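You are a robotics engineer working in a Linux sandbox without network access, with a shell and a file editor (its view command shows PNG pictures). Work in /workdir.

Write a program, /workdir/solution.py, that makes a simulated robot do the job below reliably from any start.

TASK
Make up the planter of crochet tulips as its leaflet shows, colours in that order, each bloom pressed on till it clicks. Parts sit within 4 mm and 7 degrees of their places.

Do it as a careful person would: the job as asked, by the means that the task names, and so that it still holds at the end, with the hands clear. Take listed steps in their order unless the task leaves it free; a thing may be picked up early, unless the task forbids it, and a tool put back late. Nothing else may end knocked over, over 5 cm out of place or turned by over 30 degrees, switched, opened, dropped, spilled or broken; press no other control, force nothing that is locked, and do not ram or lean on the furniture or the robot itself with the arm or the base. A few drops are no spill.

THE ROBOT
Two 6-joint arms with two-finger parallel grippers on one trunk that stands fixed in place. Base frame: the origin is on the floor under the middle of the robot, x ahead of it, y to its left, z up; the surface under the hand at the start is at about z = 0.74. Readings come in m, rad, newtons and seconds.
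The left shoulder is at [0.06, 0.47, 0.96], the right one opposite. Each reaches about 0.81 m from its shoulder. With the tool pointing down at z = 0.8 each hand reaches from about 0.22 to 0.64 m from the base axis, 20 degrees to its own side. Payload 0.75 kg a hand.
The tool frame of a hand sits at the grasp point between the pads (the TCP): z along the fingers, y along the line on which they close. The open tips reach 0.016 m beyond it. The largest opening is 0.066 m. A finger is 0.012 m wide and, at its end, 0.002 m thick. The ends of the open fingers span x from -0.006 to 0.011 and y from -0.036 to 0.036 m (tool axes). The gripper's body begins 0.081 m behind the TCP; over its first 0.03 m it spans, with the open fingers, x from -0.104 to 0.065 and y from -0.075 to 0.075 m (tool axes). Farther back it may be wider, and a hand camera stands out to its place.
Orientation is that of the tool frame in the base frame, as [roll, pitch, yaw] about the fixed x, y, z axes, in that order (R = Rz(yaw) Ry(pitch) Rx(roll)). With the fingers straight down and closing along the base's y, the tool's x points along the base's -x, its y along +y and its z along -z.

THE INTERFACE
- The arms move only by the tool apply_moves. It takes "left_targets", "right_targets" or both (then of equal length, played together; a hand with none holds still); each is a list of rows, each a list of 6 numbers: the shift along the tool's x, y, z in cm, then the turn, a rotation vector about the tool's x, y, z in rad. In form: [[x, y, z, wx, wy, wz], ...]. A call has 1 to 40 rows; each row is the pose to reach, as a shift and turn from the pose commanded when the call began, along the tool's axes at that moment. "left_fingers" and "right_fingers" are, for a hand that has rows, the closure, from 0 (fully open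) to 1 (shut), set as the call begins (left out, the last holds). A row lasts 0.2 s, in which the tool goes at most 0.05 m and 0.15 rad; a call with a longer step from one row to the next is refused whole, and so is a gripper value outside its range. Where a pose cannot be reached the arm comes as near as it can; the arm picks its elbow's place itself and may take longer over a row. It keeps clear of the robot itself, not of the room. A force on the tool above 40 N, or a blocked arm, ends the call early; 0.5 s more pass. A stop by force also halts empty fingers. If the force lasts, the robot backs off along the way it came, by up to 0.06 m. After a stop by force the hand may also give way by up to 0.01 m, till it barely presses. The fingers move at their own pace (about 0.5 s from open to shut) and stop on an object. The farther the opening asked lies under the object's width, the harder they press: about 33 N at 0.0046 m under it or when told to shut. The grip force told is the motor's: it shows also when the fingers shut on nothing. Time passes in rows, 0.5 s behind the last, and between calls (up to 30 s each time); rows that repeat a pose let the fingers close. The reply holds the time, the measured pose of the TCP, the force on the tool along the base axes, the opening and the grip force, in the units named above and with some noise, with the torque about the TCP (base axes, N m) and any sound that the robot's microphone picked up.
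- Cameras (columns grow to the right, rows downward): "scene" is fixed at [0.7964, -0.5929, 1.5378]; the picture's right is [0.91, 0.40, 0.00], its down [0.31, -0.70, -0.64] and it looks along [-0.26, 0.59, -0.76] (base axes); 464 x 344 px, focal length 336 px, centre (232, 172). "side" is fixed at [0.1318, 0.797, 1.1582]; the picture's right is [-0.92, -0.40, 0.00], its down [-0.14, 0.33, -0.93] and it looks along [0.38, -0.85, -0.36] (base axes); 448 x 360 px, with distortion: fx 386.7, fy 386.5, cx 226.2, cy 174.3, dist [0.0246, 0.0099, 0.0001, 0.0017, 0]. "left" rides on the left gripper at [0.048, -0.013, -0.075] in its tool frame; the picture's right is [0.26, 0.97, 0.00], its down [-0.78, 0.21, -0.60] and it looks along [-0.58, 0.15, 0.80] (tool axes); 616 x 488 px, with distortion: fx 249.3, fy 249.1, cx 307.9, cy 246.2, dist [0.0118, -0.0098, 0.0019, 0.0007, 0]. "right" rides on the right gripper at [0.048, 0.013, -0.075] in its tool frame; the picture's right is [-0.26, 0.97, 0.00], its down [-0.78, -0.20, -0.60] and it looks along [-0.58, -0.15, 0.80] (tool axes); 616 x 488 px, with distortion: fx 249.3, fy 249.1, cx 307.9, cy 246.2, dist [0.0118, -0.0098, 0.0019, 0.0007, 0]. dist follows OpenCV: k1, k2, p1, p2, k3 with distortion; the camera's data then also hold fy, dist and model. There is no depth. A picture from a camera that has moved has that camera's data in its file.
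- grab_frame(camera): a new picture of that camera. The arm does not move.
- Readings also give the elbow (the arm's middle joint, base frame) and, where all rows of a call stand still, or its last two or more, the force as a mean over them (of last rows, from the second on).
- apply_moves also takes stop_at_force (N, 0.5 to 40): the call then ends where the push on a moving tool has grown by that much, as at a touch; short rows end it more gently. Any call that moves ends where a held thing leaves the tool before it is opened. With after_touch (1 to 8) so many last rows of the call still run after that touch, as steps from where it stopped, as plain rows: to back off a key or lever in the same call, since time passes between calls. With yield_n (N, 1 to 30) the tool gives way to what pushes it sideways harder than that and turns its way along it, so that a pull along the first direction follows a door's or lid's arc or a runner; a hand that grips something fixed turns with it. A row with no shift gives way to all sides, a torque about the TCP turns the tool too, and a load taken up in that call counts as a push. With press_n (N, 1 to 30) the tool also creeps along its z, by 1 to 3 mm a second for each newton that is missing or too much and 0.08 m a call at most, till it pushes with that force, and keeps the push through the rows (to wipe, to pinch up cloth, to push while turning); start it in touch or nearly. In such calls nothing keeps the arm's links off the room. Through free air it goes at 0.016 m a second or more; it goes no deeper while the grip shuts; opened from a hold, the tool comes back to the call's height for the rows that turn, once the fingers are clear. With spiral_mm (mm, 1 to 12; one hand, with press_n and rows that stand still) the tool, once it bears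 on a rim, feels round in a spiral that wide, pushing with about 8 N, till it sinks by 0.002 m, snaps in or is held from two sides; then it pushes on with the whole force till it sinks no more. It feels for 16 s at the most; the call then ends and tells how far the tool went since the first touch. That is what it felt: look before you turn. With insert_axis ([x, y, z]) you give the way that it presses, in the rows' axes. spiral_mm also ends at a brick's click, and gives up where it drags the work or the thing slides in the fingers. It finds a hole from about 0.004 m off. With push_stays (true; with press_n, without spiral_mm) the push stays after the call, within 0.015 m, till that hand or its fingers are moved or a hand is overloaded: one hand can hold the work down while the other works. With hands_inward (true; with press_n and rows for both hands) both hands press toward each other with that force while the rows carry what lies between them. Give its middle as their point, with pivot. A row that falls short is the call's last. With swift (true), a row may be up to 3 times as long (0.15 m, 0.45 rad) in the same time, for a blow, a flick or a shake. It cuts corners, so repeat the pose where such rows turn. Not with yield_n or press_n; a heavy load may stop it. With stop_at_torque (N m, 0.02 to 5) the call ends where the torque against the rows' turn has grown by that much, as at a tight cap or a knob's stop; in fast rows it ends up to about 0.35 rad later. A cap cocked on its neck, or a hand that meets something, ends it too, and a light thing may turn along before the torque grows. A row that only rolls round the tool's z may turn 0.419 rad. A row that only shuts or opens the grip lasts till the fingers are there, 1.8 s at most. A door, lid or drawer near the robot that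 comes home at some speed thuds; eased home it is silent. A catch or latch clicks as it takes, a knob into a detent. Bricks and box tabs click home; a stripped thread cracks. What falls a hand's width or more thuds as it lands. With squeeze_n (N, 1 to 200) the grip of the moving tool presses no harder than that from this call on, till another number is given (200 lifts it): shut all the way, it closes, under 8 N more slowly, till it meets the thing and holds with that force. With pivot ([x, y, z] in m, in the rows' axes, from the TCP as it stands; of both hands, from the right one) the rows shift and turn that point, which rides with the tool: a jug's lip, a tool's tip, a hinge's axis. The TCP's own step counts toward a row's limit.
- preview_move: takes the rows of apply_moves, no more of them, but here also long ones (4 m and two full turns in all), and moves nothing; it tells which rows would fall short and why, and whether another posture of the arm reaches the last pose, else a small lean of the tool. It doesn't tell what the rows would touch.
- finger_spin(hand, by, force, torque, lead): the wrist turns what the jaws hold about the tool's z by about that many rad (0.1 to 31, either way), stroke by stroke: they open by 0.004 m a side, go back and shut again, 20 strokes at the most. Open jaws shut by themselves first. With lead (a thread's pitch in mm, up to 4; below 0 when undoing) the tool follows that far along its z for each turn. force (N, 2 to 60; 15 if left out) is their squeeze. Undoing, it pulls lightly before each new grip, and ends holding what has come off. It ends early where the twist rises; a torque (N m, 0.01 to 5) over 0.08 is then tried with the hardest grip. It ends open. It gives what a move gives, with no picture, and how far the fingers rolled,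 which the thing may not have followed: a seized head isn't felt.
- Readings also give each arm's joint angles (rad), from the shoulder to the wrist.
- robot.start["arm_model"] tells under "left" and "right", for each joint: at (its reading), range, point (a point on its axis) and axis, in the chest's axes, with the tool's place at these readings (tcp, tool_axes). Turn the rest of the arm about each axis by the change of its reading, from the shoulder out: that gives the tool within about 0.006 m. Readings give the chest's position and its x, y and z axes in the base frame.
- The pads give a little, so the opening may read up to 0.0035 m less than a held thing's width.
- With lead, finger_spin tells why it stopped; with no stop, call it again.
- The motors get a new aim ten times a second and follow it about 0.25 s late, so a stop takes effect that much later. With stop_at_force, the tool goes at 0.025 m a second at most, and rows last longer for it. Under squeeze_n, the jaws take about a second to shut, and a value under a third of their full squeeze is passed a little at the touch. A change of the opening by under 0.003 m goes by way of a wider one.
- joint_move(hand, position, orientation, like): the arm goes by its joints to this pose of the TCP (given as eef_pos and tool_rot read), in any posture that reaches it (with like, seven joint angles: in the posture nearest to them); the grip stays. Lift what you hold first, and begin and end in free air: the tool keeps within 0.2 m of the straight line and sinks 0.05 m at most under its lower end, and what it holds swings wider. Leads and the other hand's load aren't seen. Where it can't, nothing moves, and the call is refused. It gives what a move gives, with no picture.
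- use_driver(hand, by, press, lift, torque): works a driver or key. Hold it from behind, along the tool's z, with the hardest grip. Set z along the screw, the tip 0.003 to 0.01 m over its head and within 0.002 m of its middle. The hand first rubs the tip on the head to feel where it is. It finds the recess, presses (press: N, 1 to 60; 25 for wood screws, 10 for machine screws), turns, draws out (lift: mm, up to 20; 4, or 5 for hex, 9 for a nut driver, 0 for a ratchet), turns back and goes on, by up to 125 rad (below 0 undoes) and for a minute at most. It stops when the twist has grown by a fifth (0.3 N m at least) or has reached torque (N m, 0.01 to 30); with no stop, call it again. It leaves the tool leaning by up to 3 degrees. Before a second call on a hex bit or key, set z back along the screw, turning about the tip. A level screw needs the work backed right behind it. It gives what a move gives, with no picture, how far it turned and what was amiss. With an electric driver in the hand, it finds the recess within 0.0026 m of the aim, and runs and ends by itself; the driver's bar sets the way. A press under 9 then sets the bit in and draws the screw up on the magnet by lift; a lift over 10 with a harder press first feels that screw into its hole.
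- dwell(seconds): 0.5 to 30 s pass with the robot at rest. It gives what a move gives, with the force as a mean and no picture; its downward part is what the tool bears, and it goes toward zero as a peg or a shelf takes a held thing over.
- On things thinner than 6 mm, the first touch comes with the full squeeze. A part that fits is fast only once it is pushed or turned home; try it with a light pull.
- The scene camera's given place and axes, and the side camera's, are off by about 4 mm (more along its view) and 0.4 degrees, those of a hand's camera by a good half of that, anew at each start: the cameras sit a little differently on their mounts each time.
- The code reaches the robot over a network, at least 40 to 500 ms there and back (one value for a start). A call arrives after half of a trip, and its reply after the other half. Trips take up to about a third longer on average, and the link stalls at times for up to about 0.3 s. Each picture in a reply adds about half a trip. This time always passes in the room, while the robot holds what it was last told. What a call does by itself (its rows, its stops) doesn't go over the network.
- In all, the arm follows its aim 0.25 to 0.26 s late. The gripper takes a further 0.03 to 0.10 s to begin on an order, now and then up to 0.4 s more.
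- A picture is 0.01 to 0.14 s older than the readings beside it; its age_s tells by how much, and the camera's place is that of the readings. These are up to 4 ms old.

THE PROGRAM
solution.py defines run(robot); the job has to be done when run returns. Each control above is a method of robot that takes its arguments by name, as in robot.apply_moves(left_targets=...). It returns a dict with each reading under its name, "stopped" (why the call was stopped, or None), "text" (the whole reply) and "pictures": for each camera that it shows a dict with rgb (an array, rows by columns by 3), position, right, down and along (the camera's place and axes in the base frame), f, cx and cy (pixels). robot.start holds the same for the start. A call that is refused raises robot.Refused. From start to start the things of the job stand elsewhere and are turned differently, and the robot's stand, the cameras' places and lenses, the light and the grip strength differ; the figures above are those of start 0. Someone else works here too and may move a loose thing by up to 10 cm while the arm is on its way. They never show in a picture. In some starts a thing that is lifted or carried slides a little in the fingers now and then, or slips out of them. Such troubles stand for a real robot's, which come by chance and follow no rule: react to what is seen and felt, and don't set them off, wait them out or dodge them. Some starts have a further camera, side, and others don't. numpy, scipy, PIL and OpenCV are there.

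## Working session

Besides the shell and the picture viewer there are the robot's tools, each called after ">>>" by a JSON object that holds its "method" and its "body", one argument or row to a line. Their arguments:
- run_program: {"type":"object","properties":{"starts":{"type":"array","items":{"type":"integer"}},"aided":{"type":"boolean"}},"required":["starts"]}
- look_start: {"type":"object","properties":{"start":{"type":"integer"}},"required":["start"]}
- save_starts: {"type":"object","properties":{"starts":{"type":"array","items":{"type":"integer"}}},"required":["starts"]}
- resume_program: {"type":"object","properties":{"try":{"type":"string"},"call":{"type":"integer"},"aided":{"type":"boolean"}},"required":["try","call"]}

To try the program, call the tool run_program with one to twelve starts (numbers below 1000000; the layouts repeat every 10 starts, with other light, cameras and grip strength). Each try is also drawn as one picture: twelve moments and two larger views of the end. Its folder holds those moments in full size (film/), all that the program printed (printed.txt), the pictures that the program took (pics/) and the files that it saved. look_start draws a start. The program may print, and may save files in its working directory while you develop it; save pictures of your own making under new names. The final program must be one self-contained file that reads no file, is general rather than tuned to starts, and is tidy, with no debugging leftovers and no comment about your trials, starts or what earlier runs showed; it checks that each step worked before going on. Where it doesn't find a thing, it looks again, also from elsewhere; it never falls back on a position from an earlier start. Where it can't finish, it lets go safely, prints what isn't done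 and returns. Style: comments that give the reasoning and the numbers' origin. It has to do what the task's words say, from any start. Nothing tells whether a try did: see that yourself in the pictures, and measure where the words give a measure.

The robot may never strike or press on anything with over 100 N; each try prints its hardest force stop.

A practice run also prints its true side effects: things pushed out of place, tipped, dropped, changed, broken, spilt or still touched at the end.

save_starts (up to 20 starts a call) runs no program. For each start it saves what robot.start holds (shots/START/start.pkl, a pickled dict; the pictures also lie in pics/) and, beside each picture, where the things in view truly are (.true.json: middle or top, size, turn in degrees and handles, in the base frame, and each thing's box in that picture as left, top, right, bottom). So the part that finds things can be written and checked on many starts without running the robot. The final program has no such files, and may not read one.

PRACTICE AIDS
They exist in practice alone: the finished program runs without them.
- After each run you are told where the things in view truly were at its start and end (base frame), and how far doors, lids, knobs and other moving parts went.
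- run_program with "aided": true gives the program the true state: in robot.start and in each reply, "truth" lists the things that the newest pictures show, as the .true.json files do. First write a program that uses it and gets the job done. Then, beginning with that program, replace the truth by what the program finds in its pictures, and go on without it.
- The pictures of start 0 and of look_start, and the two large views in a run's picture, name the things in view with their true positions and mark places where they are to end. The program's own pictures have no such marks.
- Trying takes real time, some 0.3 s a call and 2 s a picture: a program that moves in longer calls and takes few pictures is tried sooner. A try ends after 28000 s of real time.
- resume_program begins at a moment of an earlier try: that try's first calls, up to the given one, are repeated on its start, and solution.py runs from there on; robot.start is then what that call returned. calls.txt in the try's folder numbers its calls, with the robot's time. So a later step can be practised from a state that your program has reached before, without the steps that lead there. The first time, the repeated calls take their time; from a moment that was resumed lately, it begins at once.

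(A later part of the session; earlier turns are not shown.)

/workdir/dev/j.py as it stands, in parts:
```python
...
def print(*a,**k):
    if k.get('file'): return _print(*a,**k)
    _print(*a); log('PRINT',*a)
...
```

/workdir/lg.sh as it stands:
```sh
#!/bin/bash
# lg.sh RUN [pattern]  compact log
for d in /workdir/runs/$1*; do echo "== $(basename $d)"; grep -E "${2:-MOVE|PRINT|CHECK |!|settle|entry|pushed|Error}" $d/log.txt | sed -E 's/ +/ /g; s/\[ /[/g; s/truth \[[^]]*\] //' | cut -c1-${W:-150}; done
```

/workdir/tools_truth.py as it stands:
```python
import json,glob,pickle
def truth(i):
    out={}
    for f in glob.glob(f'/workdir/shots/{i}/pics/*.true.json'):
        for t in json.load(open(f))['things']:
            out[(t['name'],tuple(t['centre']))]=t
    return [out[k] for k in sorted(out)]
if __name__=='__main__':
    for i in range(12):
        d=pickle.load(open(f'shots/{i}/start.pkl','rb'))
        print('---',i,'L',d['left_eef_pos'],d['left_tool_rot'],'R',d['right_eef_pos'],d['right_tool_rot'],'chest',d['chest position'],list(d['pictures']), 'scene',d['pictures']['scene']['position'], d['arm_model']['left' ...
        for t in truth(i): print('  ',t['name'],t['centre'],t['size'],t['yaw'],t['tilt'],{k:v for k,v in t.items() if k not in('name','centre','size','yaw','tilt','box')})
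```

```bash
cd /workdir; W=190 ./lg.sh 042 'MOVE|PRINT|CHECK |!|settle|entry|pushed|Error|fit\*'; cat /tmp/dry.out
```

```text
== 042_start6
[165 342s] MOVE stem left 0.2 from [48.9 16.3] slot 5 [44.1 -11.8] h-38 t45 at [0. 0. 54.]
[194 407s] entry [0.1 0.5 20.7]
[208 421s] pushed [0.4 -0.8 2.7] F None
[212 426s] CHECK 5 stem True True [0.1 -0.5 2.7] [1.7 1. 0. ] d[-0.3 -2.6 -1.8] yaw-142.0 tilt2 z[0.776, 0.911]
[213 432s] MOVE stem left 0.4 from [53.1 16.5] slot 4 [44.6 -6.6] h-83 t45 at [0. 0. 70.]
[240 489s] entry [0.7 -1.2 35.4]
[256 505s] pushed [0.4 0.9 1.8] F None
[260 510s] CHECK 4 stem True True [0.9 -0. 1.8] [0.5 -0.8 -0. ] d[-0.3 -2.3 -1.1] yaw172.0 tilt1 z[0.764, 0.899]
[261 515s] MOVE stem left 0.4 from [57.3 16.7] slot 3 [48.1 -2.6] h-23 t45 at [0. 0. 70.]
[280 552s] entry [0.2 -0.3 33.3]
[295 567s] pushed [0.3 0.3 1.4] F None
[299 572s] CHECK 3 stem True True [0.7 0.3 1.5] [-0.1 -0.5 0. ] d[0.1 -3.2 -1.5] yaw-127.0 tilt0 z[0.764, 0.899]
[300 577s] MOVE stem left 0.4 from [61.5 16.9] slot 1 [51.9 6.6] h-8 t38 at [0. 0. 70.]
[311 595s] fit*21 [25] STEM a0.60 s75 d[-3.4 0.1 0.9] r[-0.6 1.1 0. ] q3.6
[322 618s] entry [0.7 -0.6 33.9]
[333 629s] pushed [-0.3 0.1 -2.7] F None
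[337 633s] CHECK 1 stem True True [0.5 -1. -2.7] [-0.3 -1.1 -0. ] d[0. -2.3 -7.2] yaw-108.0 tilt0 z[0.754, 0.889]
[338 638s] MOVE stem left 0.0 from [65.7 17.1] slot 2 [48.6 2.6] h-7 t45 at [0. 0. 54.]
[358 678s] entry [0.1 0.3 21.3]
[372 692s] pushed [-0.7 -0.3 1.3] F None
[376 696s] CHECK 2 stem True True [0.2 -0.4 1.5] [-1.8 -1.1 0. ] d[0. -3. -0.4] yaw-97.0 tilt2 z[0.776, 0.911]
[377 702s] MOVE leaf pair left 2.8 from [33.8 17. ] slot 6 [52. 6.5] h-22 t52 at [0. 0. 17.]
[396 745s] entry [1. 0.2 96.1]
[409 759s] pushed [1.4 0. 4.6] F None
[413 764s] CHECK 6 leaf pair True False [1.3 0.1 4.1] [0.2 0.1 -1.2] d[-0.6 -3.1 -0.8] yaw67.0 tilt0 z[0.8, 0.872]
[414 769s] MOVE adjust leaf pair
[422 781s] entry [-1. -0.9 6.3]
[426 783s] pushed [1.9 -0.7 8.2] F None
[430 787s] CHECK 6 leaf pair True False [0.1 0.2 7.5] [-0.8 -3.3 1.2] d[3.6 -4.8 -4.1] yaw67.0 tilt0 z[0.8, 0.872]
[430 787s] MOVE adjust leaf pair
[440 801s] entry [0.1 -0.8 8.3]
[444 804s] pushed [1.8 -1.3 10.1] F None
[448 808s] CHECK 6 leaf pair True False [-2.2 0. 8.2] [-0.9 -2.9 2.1] d[5.7 -4.7 -4.8] yaw67.0 tilt0 z[0.8, 0.872]
[448 808s] MOVE adjust leaf pair
[458 823s] settle miss [0.9 1.6 -0.5] F [0.9, -2.8, -1.7]
[461 826s] entry [-0.6 -0.9 7.1]
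[467 830s] pushed [1.4 -2.6 3.6] F None
[471 835s] CHECK 6 leaf pair True False [-0.2 -2.5 4. ] [0.1 -0.8 4.7] d[2.4 -3.7 -0.7] yaw72.0 tilt0 z[0.8, 0.872]
[471 835s] MOVE adjust leaf pair
[482 851s] entry [1. -0.5 7.8]
[486 854s] pushed [4.1 -3.3 11.6] F None
[490 859s] fit*5 [70, 71] LEAVES a0.82 s132 d[-5.4 4.3 -3.9] r[0.5 -3.1 -7.1] q0.8
[490 859s] CHECK 6 leaf pair True False [-1.3 1. 7.7] [-1.1 -4.1 -6.9] d[4.5 -6. -4.2] yaw62.0 tilt0 z[0.8, 0.872]
[490 859s] MOVE adjust leaf pair
[504 879s] entry [-0.9 -0.9 6.7]
[509 883s] pushed [1.7 -2.3 4.5] F None
[513 887s] CHECK 6 leaf pair True False [1. -2.4 4.6] [0.2 -0.5 -1.3] d[1. -3.6 -1.2] yaw67.0 tilt0 z[0.8, 0.872]
[513 887s] MOVE adjust leaf pair
[522 902s] entry [0.5 -2.1 10.4]
[526 905s] pushed [1.8 -3.5 11.9] F None
[530 909s] CHECK 6 leaf pair True False [-1.1 -1.8 10.2] [-0.9 -2. -3.7] d[4.1 -5. -6.8] yaw64.0 tilt0 z[0.8, 0.872]
[530 909s] MOVE adjust leaf pair
[540 926s] entry [-0.2 -0.7 7.9]
[545 929s] pushed [2.4 -3.1 4.6] F None
[549 933s] CHECK 6 leaf pair True False [1.3 -2.7 4.4] [0.1 -0.4 -1.1] d[1.7 -3.4 -1. ] yaw67.0 tilt0 z[0.8, 0.872]
[549 933s] MOVE adjust leaf pair
[563 955s] entry [-0. 0.4 7.1]
[567 957s] pushed [1.7 -1.3 9.2] F None
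[571 961s] CHECK 6 leaf pair True False [-1.8 0.2 7.8] [-0.4 -1.1 -4.2] d[3.2 -4.7 -4.4] yaw62.0 tilt0 z[0.8, 0.872]
[571 961s] MOVE adjust leaf pair
[582 979s] entry [0. 0.6 5.6]
[588 983s] pushed [2.3 -1.5 4. ] F None
[592 988s] CHECK 6 leaf pair True False [2.5 -1.2 4.4] [0.2 -0.4 -0.8] d[0.5 -3.8 -1.1] yaw67.0 tilt0 z[0.8, 0.872]
[592 988s] MOVE adjust leaf pair
[600 1000s] entry [1.3 -0.1 9.9]
[604 1002s] pushed [3. -2.8 13. ] F None
[608 1007s] fit*5 [106, 107] LEAVES a0.82 s154 d[-3.2 1.4 -5.5] r[0.1 -1.7 1.3] q1.0
[608 1007s] CHECK 6 leaf pair True False [-0.2 -1.4 7.5] [-0.9 -3.5 1.5] d[5.1 -4.3 -4.1] yaw67.0 tilt0 z[0.8, 0.872]
[608 1007s] MOVE adjust leaf pair
[619 1022s] entry [0.9 -0.8 8.5]
[623 1024s] pushed [1.2 -1.2 9.4] F None
[627 1028s] CHECK 6 leaf pair True False [-1.3 -0.4 7.3] [-0.9 -3.4 1. ] d[5.1 -4.3 -3.9] yaw67.0 tilt0 z[0.8, 0.872]
[627 1028s] MOVE adjust leaf pair
[639 1043s] entry [1.2 -0.9 7.4]
[643 1046s] pushed [2.4 -3. 9.7] F None
[647 1050s] CHECK 6 leaf pair True False [-0.2 -1.6 7.6] [-1.1 -4. 0.8] d[5.4 -5.2 -4.1] yaw67.0 tilt0 z[0.8, 0.872]
[647 1050s] MOVE adjust leaf pair
[659 1066s] entry [-0. -0.2 7.7]
[663 1068s] pushed [1. -3.1 10.3] F None
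[667 1073s] CHECK 6 leaf pair True False [-2.2 -1.4 8.1] [-0.6 -2.8 1.1] d[5.6 -5.1 -4.7] yaw67.0 tilt0 z[0.8, 0.872]
[667 1073s] MOVE adjust leaf pair
[679 1090s] entry [-1.2 -1.2 7.4]
[683 1092s] pushed [0.3 -1.5 8.8] F None
[687 1097s] CHECK 6 leaf pair True False [-2.6 -1.5 7.4] [-0.6 -2.6 1. ] d[3.9 -4.1 -4. ] yaw67.0 tilt0 z[0.8, 0.872]
[687 1097s] MOVE adjust leaf pair
[699 1114s] entry [-0.6 -2. 8.9]
[703 1116s] pushed [4.6 -4.1 13.3] F None
[707 1121s] fit*5 [136, 137] LEAVES a0.83 s153 d[-8.4 4.8 -6.1] r[-0.3 -2.8 -2.2] q0.8
[707 1121s] CHECK 6 leaf pair True False [-3.8 0.7 7.3] [-0.9 -3.2 -3. ] d[4.5 -4.5 -3.8] yaw63.0 tilt0 z[0.8, 0.872]
[707 1121s] MOVE adjust leaf pair
[720 1139s] entry [-1.1 -2.1 10.2]
[725 1142s] pushed [-0. -2.7 3.8] F None
[729 1146s] CHECK 6 leaf pair True False [-0.4 -2.3 4.1] [-0.1 -1. -0.9] d[1.8 -3.9 -0.7] yaw66.0 tilt0 z[0.8, 0.872]
[729 1146s] MOVE adjust leaf pair
[739 1162s] settle miss [0.3 -1.5 0.9] F [-4.0, 4.1, 1.6]
[742 1166s] entry [0.2 -0.8 10.3]
[746 1168s] pushed [3.3 -3.6 14.4] F None
[750 1172s] fit*5 [148, 149] LEAVES a0.82 s151 d[-6.8 3.6 -6.1] r[0.1 -1.5 -0. ] q0.8
[750 1172s] CHECK 6 leaf pair True False [-3.5 -0. 8.2] [-1.4 -3.7 -0.1] d[5.5 -5. -4.8] yaw65.0 tilt0 z[0.8, 0.872]
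[750 1172s] MOVE adjust leaf pair
[759 1186s] entry [-0.2 0.4 5. ]
[764 1189s] pushed [3.1 -1.4 8.9] F None
[768 1193s] CHECK 6 leaf pair True False [0.8 -0.5 7. ] [-0.9 -3.3 0.4] d[4. -4.2 -3.6] yaw66.0 tilt0 z[0.8, 0.872]
[768 1193s] MOVE adjust leaf pair
[777 1205s] entry [-0.4 -1.5 9. ]
[781 1207s] pushed [1.2 -2.8 11.3] F None
[785 1211s] CHECK 6 leaf pair True False [-2.4 -1.5 9.2] [-1. -3.6 1.9] d[6.3 -5.3 -5.8] yaw67.0 tilt0 z[0.8, 0.872]
[785 1211s] MOVE adjust leaf pair
[793 1222s] entry [-0.4 1.1 7.7]
[797 1224s] pushed [0.3 -0.5 8.9] F None
[801 1229s] CHECK 6 leaf pair True False [-1.9 0.1 7. ] [-1. -3.4 0.3] d[4.7 -4.9 -3.6] yaw66.0 tilt0 z[0.8, 0.872]
[801 1229s] MOVE adjust leaf pair
[811 1242s] entry [0.4 -1.2 6.3]
[815 1245s] pushed [3.2 -3.1 9.2] F None
[819 1249s] CHECK 6 leaf pair True False [-0.6 -1.5 7. ] [-1. -3.5 -0.8] d[4.4 -4.3 -3.6] yaw65.0 tilt0 z[0.8, 0.872]
[819 1249s] MOVE adjust leaf pair
[828 1261s] entry [0.7 -0. 8.7]
[832 1264s] pushed [3.2 -2.7 11.9] F None
[836 1268s] CHECK 6 leaf pair True False [0.8 -2.1 10.6] [-1.6 -3.8 1.7] d[3.2 -4. -7.2] yaw67.0 tilt0 z[0.8, 0.872]
[836 1268s] MOVE adjust leaf pair
[846 1285s] settle miss [-0. 1.9 -0.7] F [0.7, -1.2, 2.6]
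[849 1288s] entry [-0.7 0.3 7.7]
[853 1290s] pushed [-0.1 -2.3 9.5] F None
[857 1294s] CHECK 6 leaf pair True False [-2.3 -2. 7.3] [-1.5 -4.3 1. ] d[5.6 -4. -3.8] yaw67.0 tilt0 z[0.8, 0.872]
[857 1294s] MOVE adjust leaf pair
[868 1312s] entry [0.6 -2.2 6.7]
[872 1314s] pushed [3.6 -4. 9.7] F None
[876 1318s] fit*5 [190, 191] LEAVES a0.82 s148 d[-5.4 3.3 -3.8] r[0.3 -2.2 -1.2] q1.0
[876 1318s] CHECK 6 leaf pair True False [-1.8 -0.7 5.9] [-0.9 -3.4 -1.6] d[2.6 -4. -2.5] yaw65.0 tilt0 z[0.8, 0.872]
[876 1318s] MOVE adjust leaf pair
[885 1332s] entry [0.4 -1.2 11.6]
[889 1334s] pushed [2.9 -4.4 15.9] F None
[893 1338s] fit*5 [196, 197] LEAVES a0.79 s142 d[-5.9 3.6 -6.9] r[-0.5 -4.4 1.7] q0.8
[893 1338s] CHECK 6 leaf pair True False [-2.9 -0.8 8.9] [-1.5 -5.1 1.2] d[7.8 -5.2 -5.4] yaw66.0 tilt0 z[0.8, 0.872]
[893 1338s] MOVE adjust leaf pair
[903 1355s] settle miss [1.2 0.9 0.3] F [2.0, -1.9, 1.8]
[906 1358s] entry [-0.8 1.5 8.4]
[910 1360s] pushed [1.4 -0.3 10.8] F None
[914 1364s] CHECK 6 leaf pair True False [-2.3 0.8 8.9] [-1.3 -3.6 1.6] d[6.2 -4.7 -5.5] yaw66.0 tilt0 z[0.8, 0.872]
[914 1364s] MOVE adjust leaf pair
[924 1378s] entry [0.8 -1.4 10.3]
[928 1380s] pushed [2.8 -2.1 12.5] F None
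[932 1384s] fit*5 [208, 209] LEAVES a0.82 s151 d[-3.2 0.7 -5.1] r[-0.5 -3.7 1.2] q0.9
[932 1384s] CHECK 6 leaf pair True False [-0.5 -1.4 7.4] [-1.2 -4.2 0.7] d[5.7 -4.5 -3.9] yaw67.0 tilt0 z[0.8, 0.872]
[932 1384s] MOVE adjust leaf pair
[942 1398s] entry [-1.3 1. 5.5]
[946 1400s] pushed [2.7 -1.1 9.9] F None
[950 1405s] CHECK 6 leaf pair True False [-1.4 0.3 8.4] [-0.6 -2.2 1.4] d[5.5 -4.8 -5. ] yaw67.0 tilt0 z[0.8, 0.872]
[950 1405s] MOVE adjust leaf pair
[958 1416s] entry [-0. -0.3 5.3]
[963 1419s] pushed [-0.9 0.8 4.3] F None
[967 1424s] CHECK 6 leaf pair True False [-2.3 0.7 4.4] [0.1 -0.1 -0.8] d[2.1 -3.8 -1.1] yaw67.0 tilt0 z[0.8, 0.872]
[967 1424s] MOVE adjust leaf pair
[977 1438s] entry [0.1 -1.9 7.3]
[981 1441s] pushed [3.6 -3.7 10.6] F None
[985 1446s] fit*5 [226, 227] LEAVES a0.83 s152 d[-3.8 1.6 -4.4] r[0.6 -1.8 -0.6] q0.8
[985 1446s] CHECK 6 leaf pair True False [-0.3 -2.1 6.2] [-0.7 -2.1 -2. ] d[3.2 -3.5 -2.8] yaw65.0 tilt0 z[0.8, 0.872]
[985 1446s] MOVE adjust leaf pair
[996 1461s] entry [0.6 -0.7 9.3]
[1000 1464s] pushed [2.7 -3.5 12.4] F None
[1004 1468s] fit*5 [232, 233] LEAVES a0.82 s153 d[-3.6 2.5 -4.7] r[0.3 -1.7 0.9] q0.9
[1004 1468s] CHECK 6 leaf pair True False [-0.9 -1. 7.7] [-0.9 -3.6 1. ] d[5.8 -4.8 -4.3] yaw67.0 tilt0 z[0.8, 0.872]
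[1004 1468s] MOVE adjust leaf pair
[1016 1484s] entry [-0.4 -0.7 9.4]
[1020 1487s] pushed [1.7 -0.7 11.2] F None
[1024 1492s] CHECK 6 leaf pair True False [-2.2 0.9 9.3] [-1. -3.5 1.5] d[6.1 -5.7 -5.9] yaw66.0 tilt0 z[0.8, 0.872]
[1024 1492s] MOVE adjust leaf pair
[1032 1502s] entry [-0.8 0.9 7.3]
[1036 1504s] pushed [2.4 -1.6 12. ] F None
[1040 1509s] fit*5 [244, 245] LEAVES a0.83 s154 d[-3.9 1.4 -5.2] r[-0.6 -3.5 0.4] q0.9
[1040 1509s] CHECK 6 leaf pair True False [-1.5 -0.2 6.8] [-1. -3.4 -0.1] d[5.3 -4.6 -3.4] yaw66.0 tilt0 z[0.8, 0.872]
[1040 1509s] MOVE adjust leaf pair
[1049 1521s] entry [-1.4 -0.4 6.4]
[1054 1525s] pushed [-0.2 -2.5 8.8] F None
[1058 1529s] CHECK 6 leaf pair True False [-2.6 -1.6 6.9] [-0.8 -2.9 0.8] d[5.1 -4.1 -3.5] yaw67.0 tilt0 z[0.8, 0.872]
[1058 1529s] MOVE adjust leaf pair
[1069 1545s] entry [-0.5 -1.3 6.9]
[1073 1547s] pushed [2.2 -2.2 9.4] F None
[1077 1552s] CHECK 6 leaf pair True False [-1.1 -1.2 7.8] [-0.6 -2.3 1.1] d[4.2 -4.4 -4.5] yaw67.0 tilt0 z[0.8, 0.872]
[1077 1552s] MOVE adjust leaf pair
[1090 1569s] entry [-0.1 -2.7 9.7]
[1094 1572s] pushed [1.9 -3.2 11.5] F None
[1098 1576s] CHECK 6 leaf pair True False [-2.4 -1.6 9.9] [-1. -2.9 2.3] d[6.9 -5.1 -6.5] yaw67.0 tilt0 z[0.8, 0.872]
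[1098 1576s] MOVE adjust leaf pair
[1106 1587s] entry [0. -0.1 8.7]
[1110 1590s] pushed [2. -2. 10.9] F None
[1114 1594s] CHECK 6 leaf pair True False [-2.4 -0.5 8.6] [-0.4 -2.3 0.8] d[6.6 -4.9 -5.2] yaw66.0 tilt0 z[0.8, 0.872]
[1114 1594s] MOVE adjust leaf pair
[1125 1609s] entry [0.3 -0.1 6.7]
[1129 1611s] pushed [1.3 -1.7 8.9] F None
[1133 1616s] CHECK 6 leaf pair True False [-1.3 -1.1 7.4] [-1.3 -4.2 1.7] d[5.6 -4.9 -3.9] yaw68.0 tilt0 z[0.8, 0.872]
[1133 1616s] MOVE adjust leaf pair
[1142 1628s] entry [-0.1 -0.3 6.1]
[1147 1631s] pushed [-0.6 0.6 4.7] F None
[1151 1636s] CHECK 6 leaf pair True False [-1. 0.6 4.7] [0.2 -0.4 -0.9] d[1. -3.7 -1.3] yaw67.0 tilt0 z[0.8, 0.872]
[1151 1636s] MOVE adjust leaf pair
[1162 1652s] entry [-0.8 -1.1 8.3]
[1166 1654s] pushed [2.7 -2.5 11.5] F None
[1170 1659s] CHECK 6 leaf pair True False [-0.6 -1.1 10.4] [-1.5 -3.6 1.4] d[3.5 -5. -6.9] yaw66.0 tilt0 z[0.8, 0.872]
[1170 1659s] MOVE adjust leaf pair
[1178 1671s] entry [-0. -0.3 5.8]
[1183 1674s] pushed [2.8 -1.5 8.6] F None
[1187 1678s] CHECK 6 leaf pair True False [0.1 -0.9 6.6] [0.4 0. -1.5] d[2.5 -4. -3.3] yaw66.0 tilt0 z[0.8, 0.872]
[1187 1678s] MOVE adjust leaf pair
[1196 1691s] entry [0.4 0.5 9.3]
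[1200 1694s] pushed [2.3 -3. 12.8] F None
[1204 1698s] fit*5 [298, 299] LEAVES a0.84 s152 d[-2.9 1.7 -5.8] r[0.1 -1.4 1.5] q1.0
[1204 1698s] CHECK 6 leaf pair True False [-0.6 -1.3 7. ] [-0.8 -3.2 1.2] d[5.2 -5.4 -3.6] yaw67.0 tilt0 z[0.8, 0.872]
[1204 1698s] MOVE adjust leaf pair
[1217 1716s] entry [-0.8 -1.6 6.8]
[1221 1718s] pushed [3.7 -3.7 10.3] F None
[1225 1723s] CHECK 6 leaf pair True False [-0.2 -1. 8.2] [-1.6 -4.4 -1.1] d[4.7 -4.2 -4.7] yaw65.0 tilt0 z[0.8, 0.872]
[1225 1723s] MOVE adjust leaf pair
[1235 1740s] settle miss [-0.3 1.7 -1.3] F [0.9, -1.3, 2.1]
[1238 1743s] entry [-0.3 0.1 4.8]
[1243 1746s] pushed [2.2 -1.1 7.3] F None
[1247 1751s] CHECK 6 leaf pair True False [0.5 -0.9 6.1] [-0.4 -2.2 -0.3] d[3.6 -4.5 -2.7] yaw66.0 tilt0 z[0.8, 0.872]
[1247 1751s] MOVE adjust leaf pair
[1255 1763s] entry [-0.2 -0.7 6.2]
[1260 1766s] pushed [2.9 -1.4 8.9] F None
[1264 1770s] CHECK 6 leaf pair True False [-0.4 -0.4 7.8] [-1.1 -3.6 0.7] d[5.3 -4.5 -4.4] yaw66.0 tilt0 z[0.8, 0.872]
[1264 1770s] MOVE adjust leaf pair
[1274 1784s] entry [1. -0.2 8.2]
[1278 1786s] pushed [2.8 -3. 10.9] F None
[1282 1791s] CHECK 6 leaf pair True False [-1.5 -1.1 9.5] [-0.8 -2.2 1.9] d[5.5 -5.5 -6.1] yaw66.0 tilt0 z[0.8, 0.872]
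[1282 1791s] MOVE adjust leaf pair
[1293 1806s] entry [0. 0. 7.6]
[1297 1808s] pushed [4. -2.6 12.2] F None
[1301 1812s] fit*5 [328, 329] LEAVES a0.85 s158 d[-5.6 2.9 -5.4] r[0.2 -3.2 -0.8] q0.9
[1301 1812s] CHECK 6 leaf pair True False [-1.6 0.3 6.8] [-0.9 -3.2 -1.1] d[5.3 -5. -3.4] yaw65.0 tilt0 z[0.8, 0.872]
[1301 1812s] MOVE adjust leaf pair
[1313 1830s] entry [-0.6 -1. 5.4]
[1317 1832s] pushed [2.9 -2.8 8.6] F None
[1321 1837s] CHECK 6 leaf pair True False [0.2 -1.7 7.5] [-1.1 -3.4 -0.6] d[3.6 -4.2 -4.1] yaw66.0 tilt0 z[0.8, 0.872]
[1321 1837s] MOVE adjust leaf pair
[1331 1853s] settle miss [-1.3 2. -2.6] F [3.8, -4.0, -3.4]
[1333 1857s] PRINT Trouble: something keeps the hand from the leaf pair.
[1334 1862s] MOVE adjust leaf pair
[1343 1879s] entry [1.5 0. 8.2]
[1347 1881s] pushed [3.2 -1.9 11.2] F None
[1351 1885s] CHECK 6 leaf pair True False [-1.1 -0.4 9.2] [-1. -3.7 2.4] d[6.2 -5.3 -5.8] yaw67.0 tilt0 z[0.8, 0.872]
[1351 1885s] MOVE adjust leaf pair
[1360 1898s] entry [-1.2 1.1 6.7]
[1365 1901s] pushed [-0.8 1. 5. ] F None
[1369 1905s] CHECK 6 leaf pair True False [-1.4 0.7 4.5] [0.1 -0.3 -1. ] d[1.3 -3.8 -1.2] yaw67.0 tilt0 z[0.8, 0.872]
[1369 1905s] MOVE adjust leaf pair
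[1378 1919s] entry [-1.3 0.2 4.6]
[1383 1922s] pushed [1.2 -0.6 6.4] F None
[1387 1927s] CHECK 6 leaf pair True False [-0.5 0.6 6.3] [-0.5 -2.2 -0.2] d[3.6 -4.1 -2.9] yaw66.0 tilt0 z[0.8, 0.872]
[1387 1927s] MOVE adjust leaf pair
[1397 1941s] entry [1.8 -0. 8.2]
[1401 1943s] pushed [4.3 -2.6 11.4] F None
[1405 1947s] fit*5 [359, 360] LEAVES a0.81 s146 d[-3.8 1.6 -4.7] r[0.2 -2.3 0.2] q0.9
[1405 1947s] CHECK 6 leaf pair True False [0.5 -1.1 6.7] [-0.9 -3.2 0.6] d[4.2 -4.7 -3.3] yaw66.0 tilt0 z[0.8, 0.872]
[1405 1947s] MOVE adjust leaf pair
[1414 1960s] entry [-0.2 -1.2 8.5]
[1418 1962s] pushed [2.7 -2.1 11.6] F None
[1422 1966s] CHECK 6 leaf pair True False [-0.2 -0.7 10.5] [-2.1 -4.4 3. ] d[5.7 -5.7 -7. ] yaw67.0 tilt0 z[0.8, 0.872]
[1422 1966s] MOVE adjust leaf pair
[1430 1977s] entry [0.7 1.2 7.2]
[1434 1980s] pushed [2.4 -0.7 9.4] F None
[1438 1984s] CHECK 6 leaf pair True False [-0.9 0.2 7.4] [-1.1 -3.7 0.5] d[4.9 -5.1 -3.9] yaw66.0 tilt0 z[0.8, 0.872]
[1438 1984s] MOVE adjust leaf pair
[1451 2002s] entry [0.2 0.3 6.7]
[1455 2004s] pushed [2.1 -1.4 9.5] F None
[1459 2008s] CHECK 6 leaf pair True False [-0.9 -0.4 7.4] [-1. -3.7 0.9] d[4.9 -5.4 -4. ] yaw67.0 tilt0 z[0.8, 0.872]
[1459 2008s] MOVE adjust leaf pair
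[1469 2024s] settle miss [-0.7 1.4 -2.1] F [2.8, -1.4, 0.8]
[1472 2027s] entry [-0.4 -0.9 9.6]
[1476 2029s] pushed [2.3 -2.7 12.5] F None
[1480 2034s] fit*5 [383, 384] LEAVES a0.83 s150 d[-2.6 0.7 -5.7] r[0.3 -2.7 0.5] q0.9
[1480 2034s] CHECK 6 leaf pair True False [-0.4 -2. 6.9] [-1. -3.1 0.1] d[5. -4.8 -3.4] yaw66.0 tilt0 z[0.8, 0.872]
[1480 2034s] MOVE adjust leaf pair
[1489 2046s] entry [-1.4 0.2 6.4]
[1493 2048s] pushed [2.2 -2.4 10.1] F None
[1497 2053s] CHECK 6 leaf pair True False [-1.6 -0.7 8.4] [-1.2 -3.6 1.2] d[5.6 -5.2 -5. ] yaw66.0 tilt0 z[0.8, 0.872]
[1497 2053s] MOVE adjust leaf pair
[1507 2067s] entry [-0.8 -0.6 6.4]
[1512 2070s] pushed [0.8 -0.5 7.4] F None
[1516 2075s] CHECK 6 leaf pair True False [-1. -0.1 6.1] [-0.6 -2.4 -0.2] d[3.1 -4.4 -2.7] yaw67.0 tilt0 z[0.8, 0.872]
[1516 2075s] MOVE adjust leaf pair
[1526 2089s] settle miss [0.1 -1.3 1.2] F [5.4, -5.5, -5.2]
[1529 2092s] entry [0.7 -0.5 8.2]
[1533 2094s] pushed [3.2 -3.2 12. ] F None
[1537 2099s] fit*5 [401, 402] LEAVES a0.84 s156 d[-2.3 1.4 -5.1] r[-0.3 -2.9 1.1] q0.9
[1537 2099s] CHECK 6 leaf pair True False [0.9 -1.8 6.9] [-0.7 -3.4 1.3] d[4.9 -4.8 -3.5] yaw68.0 tilt0 z[0.8, 0.872]
[1537 2099s] MOVE adjust leaf pair
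[1545 2110s] entry [-0.2 0.4 7.8]
[1549 2112s] pushed [1.2 -1.1 9.9] F None
[1553 2117s] CHECK 6 leaf pair True False [-1.6 -0.4 7.7] [-1.3 -3.9 1.4] d[5.7 -4.5 -4.3] yaw67.0 tilt0 z[0.8, 0.872]
[1553 2117s] MOVE adjust leaf pair
[1563 2130s] entry [-0.2 -0.6 8.5]
[1567 2132s] pushed [2.1 -2.3 11.6] F None
[1571 2137s] CHECK 6 leaf pair True False [-1.6 -1.2 10.2] [-1. -2.8 2.5] d[5. -4.6 -6.8] yaw67.0 tilt0 z[0.8, 0.872]
[1571 2137s] MOVE adjust leaf pair
[1579 2148s] entry [-0.5 -0.3 9.5]
[1583 2150s] pushed [1.1 -1.7 11.5] F None
[1587 2154s] CHECK 6 leaf pair True False [-2.9 -0.2 9.3] [-1.1 -3.7 2. ] d[6.9 -5.6 -5.9] yaw67.0 tilt0 z[0.8, 0.872]
[1587 2154s] MOVE adjust leaf pair
[1594 2163s] fit*7 [422] LEAVES a0.66 s85 d[3.8 -0.9 -4.7] r[1. 2.7 -1.7] q0.6
[1595 2165s] entry [-0.1 -0.1 8.8]
[1599 2167s] pushed [0.9 -2.1 10.9] F None
[1603 2172s] CHECK 6 leaf pair True False [-3.1 -1.3 8.7] [-1.3 -4. 2.2] d[7.3 -4.6 -5.3] yaw67.0 tilt0 z[0.8, 0.872]
[1603 2172s] MOVE adjust leaf pair
[1613 2186s] entry [-1.3 0.2 6.7]
[1617 2188s] pushed [1.8 -1.1 9.8] F None
[1621 2192s] CHECK 6 leaf pair True False [-0.7 -0.2 7.7] [-1.1 -3.9 0.8] d[4.8 -4.7 -4.2] yaw67.0 tilt0 z[0.8, 0.872]
[1621 2192s] MOVE adjust leaf pair
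[1630 2205s] entry [-0.2 0.1 6.5]
[1634 2207s] pushed [1.2 -1.4 8.7] F None
[1638 2212s] CHECK 6 leaf pair True False [-1.3 -0.6 7.1] [-1. -3.2 1.5] d[5. -4.2 -3.7] yaw67.0 tilt0 z[0.8, 0.872]
[1638 2212s] MOVE adjust leaf pair
[1646 2223s] entry [-0.4 -1.6 7. ]
[1650 2225s] pushed [3.2 -3. 10. ] F None
[1654 2230s] CHECK 6 leaf pair True False [-1. -1.7 8.2] [-1. -2.7 0.3] d[5.3 -5.1 -4.8] yaw66.0 tilt0 z[0.8, 0.872]
[1654 2230s] MOVE adjust leaf pair
[1662 2241s] entry [0.4 0.5 7.4]
[1666 2243s] pushed [1.1 -2.1 9.9] F None
[1670 2248s] CHECK 6 leaf pair True False [-1.8 -1.4 8. ] [-0.9 -3.9 1.3] d[5.9 -4.4 -4.5] yaw67.0 tilt0 z[0.8, 0.872]
[1670 2248s] MOVE adjust leaf pair
[1679 2260s] entry [0.4 1. 7.5]
[1683 2262s] pushed [2. -0.5 9.4] F None
[1687 2267s] CHECK 6 leaf pair True False [-0.5 0.4 7.4] [-1. -3.6 1. ] d[5.4 -5.2 -3.9] yaw67.0 tilt0 z[0.8, 0.872]
[1687 2267s] MOVE adjust leaf pair
[1697 2280s] entry [-1.1 0.6 5.6]
[1701 2282s] pushed [2.8 -1.1 9.3] F None
[1705 2287s] CHECK 6 leaf pair True False [-0.9 -0.2 7.6] [-1. -3.3 0.8] d[4.7 -4.6 -4.2] yaw66.0 tilt0 z[0.8, 0.872]
[1705 2287s] MOVE adjust leaf pair
[1715 2300s] entry [0.6 -1.4 8.9]
[1719 2302s] pushed [1.6 -2.7 10.5] F None
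[1723 2307s] CHECK 6 leaf pair True False [-1.6 -1.8 8. ] [-0.4 -2.4 1.6] d[5.7 -4.6 -4.7] yaw68.0 tilt0 z[0.8, 0.872]
[1723 2307s] MOVE adjust leaf pair
[1733 2320s] entry [-0.2 -0.2 6.2]
[1738 2324s] pushed [1.4 -1. 7.5] F None
[1742 2328s] CHECK 6 leaf pair True False [0.1 -0.7 5.5] [-0.3 -1. -0. ] d[2.3 -3.7 -2.1] yaw67.0 tilt0 z[0.8, 0.872]
[1742 2328s] MOVE adjust leaf pair
[1751 2341s] entry [0. -0.3 8.7]
[1755 2343s] pushed [0.6 -0.1 9. ] F None
[1759 2348s] CHECK 6 leaf pair True False [-1.8 0.5 7.4] [-1. -3.1 1.2] d[4.4 -4.3 -4. ] yaw67.0 tilt0 z[0.8, 0.872]
[1759 2348s] MOVE adjust leaf pair
[1769 2364s] settle miss [0.4 -1.4 1.7] F [-2.0, 0.4, -3.4]
[1772 2367s] entry [-0.9 1.4 6.3]
[1776 2369s] pushed [2.3 -2.7 12.3] F None
[1780 2373s] fit*5 [485, 486] LEAVES a0.79 s147 d[-2.8 1.1 -5.5] r[-0.4 -3.7 1.9] q0.9
[1780 2373s] CHECK 6 leaf pair True False [-0.6 -1.5 6.8] [-1.4 -4.3 1.9] d[6. -4.4 -3.3] yaw68.0 tilt0 z[0.8, 0.872]
[1780 2373s] MOVE adjust leaf pair
[1790 2386s] entry [0.1 -0.4 8.6]
[1794 2388s] pushed [1.1 -1.5 10.3] F None
[1798 2393s] CHECK 6 leaf pair True False [-2.9 -0.3 8.6] [-0.7 -2.3 3.2] d[6. -5.3 -5.2] yaw68.0 tilt0 z[0.8, 0.872]
[1798 2393s] MOVE adjust leaf pair
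[1807 2405s] entry [0.5 0.2 6.5]
[1812 2408s] pushed [0.2 0.2 6. ] F None
[1816 2413s] CHECK 6 leaf pair True False [-0.9 0.5 5.5] [-0.3 -1.6 -0.4] d[2.6 -3.8 -2.1] yaw67.0 tilt0 z[0.8, 0.872]
[1816 2413s] MOVE adjust leaf pair
[1825 2425s] entry [-2.1 0.3 4.1]
[1830 2428s] pushed [1. -1.5 7.6] F None
[1834 2433s] CHECK 6 leaf pair True False [-0.9 -0.5 6.5] [-0.6 -2.5 -0.5] d[3.2 -4.1 -3.1] yaw66.0 tilt0 z[0.8, 0.872]
[1834 2433s] MOVE adjust leaf pair
[1842 2445s] entry [0.2 -0.9 5. ]
[1847 2448s] pushed [2.2 -1.9 6.4] F None
[1851 2453s] CHECK 6 leaf pair True False [1.2 -2. 5.6] [-0.3 -1.6 -0.6] d[2.5 -4.4 -2.2] yaw66.0 tilt0 z[0.8, 0.872]
[1851 2453s] MOVE adjust leaf pair
[1860 2465s] entry [-1. 0. 6.6]
[1864 2467s] pushed [1.9 -2.5 10.5] F None
[1868 2472s] CHECK 6 leaf pair True False [-2.1 -1.2 8.7] [-0.8 -3.1 1.5] d[5.7 -4.5 -5.3] yaw67.0 tilt0 z[0.8, 0.872]
[1868 2472s] MOVE adjust leaf pair
[1878 2487s] settle miss [-1.2 0.7 -1.7] F [-0.3, -0.2, 0.0]
[1881 2490s] entry [1.3 1.1 8.4]
[1885 2492s] pushed [2.3 -0.4 10.4] F None
[1889 2497s] CHECK 6 leaf pair True False [-1.2 0.7 8.3] [-0.7 -2.8 1.1] d[5.6 -5.3 -4.9] yaw67.0 tilt0 z[0.8, 0.872]
[1889 2497s] MOVE adjust leaf pair
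[1900 2512s] entry [-0. 0.7 7.1]
[1904 2514s] pushed [1.7 -0.9 9.5] F None
[1908 2518s] CHECK 6 leaf pair True False [-0.9 0. 7.4] [-0.9 -3.4 0.5] d[4.7 -4.8 -4. ] yaw66.0 tilt0 z[0.8, 0.872]
[1908 2518s] MOVE adjust leaf pair
[1918 2534s] settle miss [-0.5 2.5 -2.8] F [1.0, -1.0, 3.2]
[1920 2538s] PRINT Trouble: something keeps the hand from the leaf pair.
[1921 2543s] MOVE adjust leaf pair
[1930 2559s] entry [1. 0.3 6.5]
[1934 2562s] pushed [3.9 -1.7 10.3] F None
[1938 2566s] CHECK 6 leaf pair True False [-0.2 -0.6 8.4] [-1.3 -3.4 2.1] d[6. -5.3 -5. ] yaw67.0 tilt0 z[0.8, 0.872]
[1938 2566s] MOVE adjust leaf pair
[1946 2577s] entry [0.4 -0.3 7.7]
[1950 2579s] pushed [0.9 -1.5 8.8] F None
[1954 2584s] CHECK 6 leaf pair True False [-1.6 -1. 7.2] [-0.9 -3.9 0.9] d[5.7 -4.7 -3.8] yaw67.0 tilt0 z[0.8, 0.872]
[1954 2584s] MOVE adjust leaf pair
[1966 2601s] entry [-0.6 -1.2 7.1]
[1970 2603s] pushed [4.2 -3.6 11.8] F None
[1974 2608s] fit*5 [546, 547] LEAVES a0.84 s151 d[-5.2 3.1 -5.1] r[0.1 -2.7 -0.2] q0.8
[1974 2608s] CHECK 6 leaf pair True False [-1. -0.5 6.7] [-0.6 -2.7 -0.7] d[3.4 -4.1 -3.3] yaw66.0 tilt0 z[0.8, 0.872]
[1974 2608s] MOVE adjust leaf pair
[1984 2622s] entry [1. -1. 6.6]
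[1988 2624s] pushed [4.3 -2.2 9.7] F None
[1992 2629s] CHECK 6 leaf pair True False [-0.3 -0.7 8. ] [-1.2 -3.2 0.9] d[5.1 -5.2 -4.6] yaw67.0 tilt0 z[0.8, 0.872]
[1992 2629s] MOVE adjust leaf pair
[2003 2644s] entry [0.7 0.2 6.3]
[2008 2647s] pushed [-0.5 0.8 4.7] F None
[2012 2652s] CHECK 6 leaf pair True False [-0.8 0.8 4.8] [-0. -0.6 -0.8] d[0.8 -3. -1.4] yaw67.0 tilt0 z[0.8, 0.872]
[2012 2652s] MOVE adjust leaf pair
[2022 2666s] entry [-0. 0.8 6. ]
[2026 2668s] pushed [0.5 -0.7 7.8] F None
[2030 2673s] CHECK 6 leaf pair True False [-1.6 0. 6.8] [-0.7 -3. 1.7] d[4.2 -4.6 -3.4] yaw68.0 tilt0 z[0.8, 0.872]
[2030 2673s] MOVE adjust leaf pair
[2043 2691s] entry [-0.3 -1. 6. ]
[2047 2694s] pushed [3.1 -2. 9.1] F None
[2051 2698s] CHECK 6 leaf pair True False [0.1 -0.8 7.7] [-1.1 -3.8 0.8] d[4.9 -5.1 -4.3] yaw66.0 tilt0 z[0.8, 0.872]
[2051 2698s] MOVE adjust leaf pair
[2061 2714s] settle miss [1.4 -0.4 1.3] F [-2.6, 0.8, -2.5]
[2064 2717s] entry [0.4 -0.5 9. ]
[2068 2719s] pushed [3. -2.1 12. ] F None
[2072 2724s] fit*5 [576, 577] LEAVES a0.84 s155 d[-3.1 1. -4.8] r[-0.4 -1.8 0.1] q0.9
[2072 2724s] CHECK 6 leaf pair True False [-0.1 -1. 7.2] [-1.1 -3.3 -0.1] d[4.8 -4.9 -3.8] yaw66.0 tilt0 z[0.8, 0.872]
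[2072 2724s] MOVE adjust leaf pair
[2083 2739s] entry [0.5 -0.7 11.1]
[2087 2741s] pushed [3.1 -3. 14.6] F None
[2091 2746s] fit*5 [582, 583] LEAVES a0.85 s158 d[-4.6 2. -6.2] r[-0.1 -2.6 2.2] q0.9
[2091 2746s] CHECK 6 leaf pair True False [-1.5 -1. 8.4] [-1.3 -3.5 1.8] d[6.4 -6. -5. ] yaw67.0 tilt0 z[0.8, 0.872]
[2091 2746s] MOVE adjust leaf pair
[2101 2760s] entry [-0.4 -1.2 5.3]
[2106 2764s] pushed [2.6 -2.5 8.3] F None
[2110 2768s] CHECK 6 leaf pair True False [0.8 -2.2 6.4] [-0.2 -1.4 -0.9] d[2.7 -4.2 -3. ] yaw66.0 tilt0 z[0.8, 0.872]
[2110 2768s] MOVE adjust leaf pair
[2123 2787s] entry [1.1 0.2 8.9]
[2127 2790s] pushed [2.3 -0.7 10.4] F None
[2131 2794s] CHECK 6 leaf pair True False [-0.9 0.4 8.5] [-1.5 -4.5 1.9] d[6.3 -5.4 -5. ] yaw67.0 tilt0 z[0.8, 0.872]
[2131 2794s] MOVE adjust leaf pair
[2139 2805s] entry [0.3 0.9 6.8]
[2143 2808s] pushed [2.3 -1. 9.4] F None
[2147 2812s] CHECK 6 leaf pair True False [-0.7 -0.1 7.5] [-0.3 -1.5 -0.4] d[4.4 -4.3 -4.2] yaw66.0 tilt0 z[0.8, 0.872]
[2147 2812s] PRINT Giving up: too much went wrong
1 site [56,7,85] 10s pa>[29,10]:L3.3 DRAG:L0.9@19[56,7,85] pa:L6.4 (27,90) st:L0.1 (21,102) st:L0.4 (26,87) st:L0.4 (21,102) st:L0.0 (26,102) st:L0.4 (26,117) le:L2.1 (26,72) le:L2.1 (26,87) le:L2.7 (26,57) le>[32,40]:L5.3 le:L2.3 (26,71) le>[65,48]:L5.7 le:L2.2 (26,87) re>[34,-10]:R3.2 re:L0.0 (26,101) ye:L0.0 (26,56) pu:L1.3 (26,57) wh:R0.5 (17,121) pi:R0.2 (21,106) to:R0.1 (21,91) DONE 34s
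2 site [38,4,177] 11s pa>[40,-14]:R2.7 re>[37,36]:L4.3 DRAG:L0.0@0[38,4,177] pa:R2.9 (27,75) st:L0.0 (21,101) st:L0.4 (21,101) st:L0.4 (26,101) st:L0.0 (21,101) st:L0.4 (26,101) le:L2.1 (21,131) le:L2.4 (17,132) le:L4.1 (21,135) le>[64,16]:L5.4 le:L2.1 (21,131) le>[64,49]:L5.5 le:L2.2 (21,131) re:L0.0 (21,108) ye:R0.6 (21,116) pu:R0.6 (21,106) wh:R0.1 (17,138) pi:R2.6 (17,108) to:L1.2 (21,132) DONE 41s
3 site [42,-1,72] 21s wh>[65,-27]:R3.0 pa>[28,37]:L3.3 to>[20,15]:L6.8 DRAG:L0.1@0[42,-1,72] pa:L2.8 (27,96) st:L0.0 (21,99) st:L0.4 (21,98) st:L0.4 (21,98) st:L0.0 (21,98) st:L0.4 (21,113) le>[44,48]:L5.5 le:L2.4 (17,99) le:L1.9 (17,129) le>[39,57]:L5.3 le:L2.2 (17,129) le>[65,58]:L5.8 le:L2.2 (17,114) le>[64,49]:L6.6 le:L2.1 (21,128) re:L0.1 (21,97) ye:R2.0 (21,93) pu:R0.0 (21,93) wh:R0.0 (21,108) pi:R0.1 (21,93) to:R0.7 (21,108) DONE 66s
4 site [50,10,80] 47s pi>[35,-15]:R3.0 ye>[24,7]:L3.1 DRAG:L0.0@0[50,10,80] re>[25,20]:L7.3 pa:L2.7 (27,100) st:L0.0 (21,89) st:L0.4 (21,103) st:L0.4 (21,118) st:L0.4 (26,118) st:L0.0 (26,73) le:L2.4 (26,74) le:L2.2 (26,59) le:L2.3 (17,104) le:L2.5 (21,88) le>[65,48]:L5.9 le:L2.1 (21,103) re:L0.0 (26,118) ye:L0.0 (26,58) pu:R1.1 (21,88) wh:R0.3 (21,103) pi:R0.1 (21,103) to:L0.3 (21,89) DONE 81s
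5 site [52,-1,73] 4s pa>[26,6]:R3.5 DRAG:R0.8@-19[52,-1,73] pa:R2.7 (27,93) st:L0.4 (21,100) st:L0.5 (26,85) st:L0.4 (21,100) st:L0.0 (21,100) st:L0.4 (26,99) le:L2.4 (21,85) le:L2.2 (26,70) le>[32,10]:L5.7 le:R2.2 (26,65) le>[62,35]:L5.3 le:L2.2 (21,84) le>[60,31]:L6.3 le:L2.2 (17,115) re:R2.2 (17,110) ye:L0.1 (26,99) pu:R0.2 (21,94) wh:R0.0 (21,94) pi:R0.0 (21,94) to:R0.3 (21,95) DONE 26s
6 site [46,-4,67] 6s pi>[23,-9]:R2.8 pa>[26,-40]:R3.7 DRAG:R0.7@0[46,-4,67] pa:R2.3 (27,87) st:L0.1 (21,104) st:L0.4 (21,104) st:L0.4 (21,104) st:L0.4 (26,89) st:L0.0 (21,89) le:L2.2 (21,89) le:L1.8 (17,119) le:L3.6 (17,134) le:L2.0 (21,89) le>[62,34]:L5.8 le:L2.2 (17,134) re:R0.4 (17,104) ye:R0.1 (21,88) pu:R0.0 (21,103) wh:R0.0 (21,103) pi:R0.0 (21,88) to:L1.1 (21,105) DONE 30s
7 site [30,-1,75] 8s ye>[33,-32]:R2.8 pa>[35,-40]:R3.8 DRAG:R1.5@-20[30,-1,75] pa:R2.5 (27,96) st:L0.0 (26,82) st:L0.4 (26,97) st:L0.4 (26,97) st:L0.0 (26,97) st:L0.4 (26,97) le:L1.8 (21,143) le>[34,32]:L5.4 le:L2.3 (21,127) le>[55,42]:L6.0 le:L2.7 (21,127) le>[26,20]:L5.7 le:L2.3 (21,127) le>[62,31]:L9.1 le:L2.2 (21,126) re:R0.0 (21,97) ye:R0.0 (21,97) pu:R0.5 (21,98) wh:R0.0 (21,112) pi:R0.0 (21,97) to>[44,-11]:L9.1 to:R1.1 (21,128) DONE 58s
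8 site [30,-1,81] 34s ye>[34,-31]:R2.8 pi>[53,-35]:R3.3 pa>[64,49]:L3.5 DRAG:R0.7@-20[30,-1,81] pa:L2.9 (27,87) st:L0.0 (21,105) st:L0.4 (26,90) st:L0.4 (26,105) st:L0.0 (26,104) st:L0.4 (26,89) le:L1.6 (26,135) le:L2.2 (21,135) le:L4.7 (21,135) le:L4.6 (21,120) le:L4.7 (21,119) re:R0.3 (21,101) ye:R0.0 (17,116) pu:L6.6 (17,106) wh:R0.0 (17,116) pi:R0.0 (17,116) to>[44,-11]:L8.6 to:R1.1 (21,132) DONE 73s
9 site [30,6,74] 49s pi>[32,-22]:R3.0 pa>[29,47]:L3.3 DRAG:L0.0@0[30,6,74] pa:L2.3 (34,83) st:L0.0 (21,112) st:L0.4 (26,97) st:L0.4 (26,97) st:L0.0 (26,82) st:L0.4 (26,97) le:L1.9 (21,127) le:L1.9 (21,143) le:L2.7 (21,127) le>[58,45]:L5.4 le:L2.3 (21,127) le>[64,41]:L6.3 le:L2.2 (21,126) re:R0.4 (17,112) ye:R0.1 (21,97) pu:R3.3 (17,105) wh:R0.0 (21,112) pi:R0.0 (21,97) to>[42,11]:L7.5 to:R1.0 (26,97) DONE 83s
10 site [34,-8,56] 6s ye>[45,-32]:R2.7 wh>[34,-35]:R2.7 pa>[26,18]:L3.3 DRAG:L1.4@40[34,-8,56] pa:L3.4 (27,83) st:L0.0 (21,101) st:L0.4 (21,101) st:L0.4 (21,101) st:L0.4 (21,101) st:L0.0 (21,101) le:L2.7 (21,131) le:L2.2 (17,131) le:L2.2 (21,131) le:L2.9 (21,131) le>[64,34]:L5.8 le:L2.1 (21,131) re:R0.0 (21,92) ye:R0.0 (21,92) pu:R0.0 (21,92) wh:R0.0 (21,92) pi:R0.0 (21,92) to:R0.4 (26,108) DONE 35s
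```

```bash
cd /workdir
grep "lower" runs/042_start6/log.txt | head -6 | cut -c1-260; python - <<'E'
from tools_truth import truth
for n in range(20):
    T=truth(n)
    T=T if isinstance(T,list) else list(T.values())
    print(n,[(t['name'][:9],t['yaw']) for t in T if 'pad' in t['name'] or 'planter' in t['name']])
E
tail -12 runs/025_start0/printed.txt | cut -c1-220; ls runs/025_start0 runs/026_start0
```

```text
[206 421s]   lower 20.7/3 19.4/4 16.0/3 12.4/1 10.9/3 8.6/3 5.1/2 2.0/4 2.0/6 2.1/6 1.8/7 1.8/8
[254 505s]   lower 35.4/4 34.3/6 26.1/3 21.5/3 15.7/3 10.2/4 2.8/2 2.2/5 2.0/5 2.0/5 1.8/7 1.7/8 1.9/8 1.9/10
[293 567s]   lower 33.3/2 28.3/2 24.0/2 18.0/3 12.6/2 7.4/3 2.2/3 1.4/4 1.1/6 1.1/7 1.1/7 0.9/9 0.8/10
[331 629s]   lower 33.9/2 30.4/3 26.4/3 21.2/3 17.0/3 11.2/3 4.8/2 1.0/3 -2.5/2
[370 692s]   lower 21.3/2 18.2/2 14.5/2 12.4/3 10.7/3 6.5/2 3.3/3 0.7/3 0.2/6 0.2/6 0.2/7 0.1/9
[407 759s]   lower 96.1/2 83.5/4 71.1/3 59.4/2 47.0/2 34.1/3 21.6/4 8.3/4 4.3/8 4.3/10 4.3/11
0 [('clay plan', -94.0), ('soil pad', -95.0)]
1 [('clay plan', 85.0), ('soil pad', -96.0)]
2 [('clay plan', 176.0), ('soil pad', 21.0)]
3 [('clay plan', -92.0), ('soil pad', 88.0)]
4 [('clay plan', -84.0), ('soil pad', -96.0)]
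5 [('clay plan', 88.0), ('soil pad', 9.0)]
6 [('clay plan', -83.0), ('soil pad', -97.0)]
7 [('clay plan', -90.0), ('soil pad', 90.0)]
8 [('clay plan', 96.0), ('soil pad', -90.0)]
9 [('clay plan', -91.0), ('soil pad', -93.0)]
10 [('clay plan', -94.0), ('soil pad', -95.0)]
11 [('clay plan', 85.0), ('soil pad', -96.0)]
12 [('clay plan', 176.0), ('soil pad', 21.0)]
13 [('clay plan', -92.0), ('soil pad', 88.0)]
14 [('clay plan', -84.0), ('soil pad', -96.0)]
15 [('clay plan', 88.0), ('soil pad', 9.0)]
16 [('clay plan', -83.0), ('soil pad', -97.0)]
17 [('clay plan', -90.0), ('soil pad', 90.0)]
18 [('clay plan', 96.0), ('soil pad', -90.0)]
19 [('clay plan', -91.0), ('soil pad', -93.0)]
  p 20 [ -0.4   0.  -35.4] F 9.7 [ 6.2 -5.4 12.3] [-16. -14.   2.]
  p 21 [ -0.3   0.1 -35.4] F 10.8 [ 6.4 -5.8 11.8] [-14. -13.   3.]
  p 22 [ -0.5   0.3 -35.5] F 11.8 [-0.6 -1.  13. ] [-13. -12.   4.]
  p 23 [ -0.5   0.2 -35.5] F 12.9 [ 7.8 -7.2 14.6] [-13. -12.   4.]
  p 24 [ -0.3   0.3 -35.5] F 14.0 [ 0.6 -1.9 15.6] [-14. -12.   4.]
  p 25 [ -0.5   0.3 -35.5] F 15.1 [-4.8  2.4 17.8] [-12. -12.   0.]
      clay planter [0.566, -0.023, 0.763] yaw -94.0 tilt 0 [0.74, 0.786]
      tulip stem [0.574, 0.003, 0.831] yaw -73.0 tilt 1 [0.764, 0.899]
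      tulip stem [0.523, 0.176, 0.813] yaw -87.0 tilt 3 [0.746, 0.881]
      tulip stem [0.57, 0.173, 0.813] yaw -87.0 tilt 3 [0.746, 0.881]
      tulip stem [0.607, 0.178, 0.814] yaw -87.0 tilt 2 [0.746, 0.881]
      tulip stem [0.649, 0.177, 0.814] yaw -87.0 tilt 2 [0.746, 0.881]
runs/025_start0:
calls.txt
film
film.png
fl.pkl
pics
printed.txt
shots.pkl
solution.py

runs/026_start0:
calls.txt
film
film.png
pics
printed.txt
shots.pkl
solution.py
```

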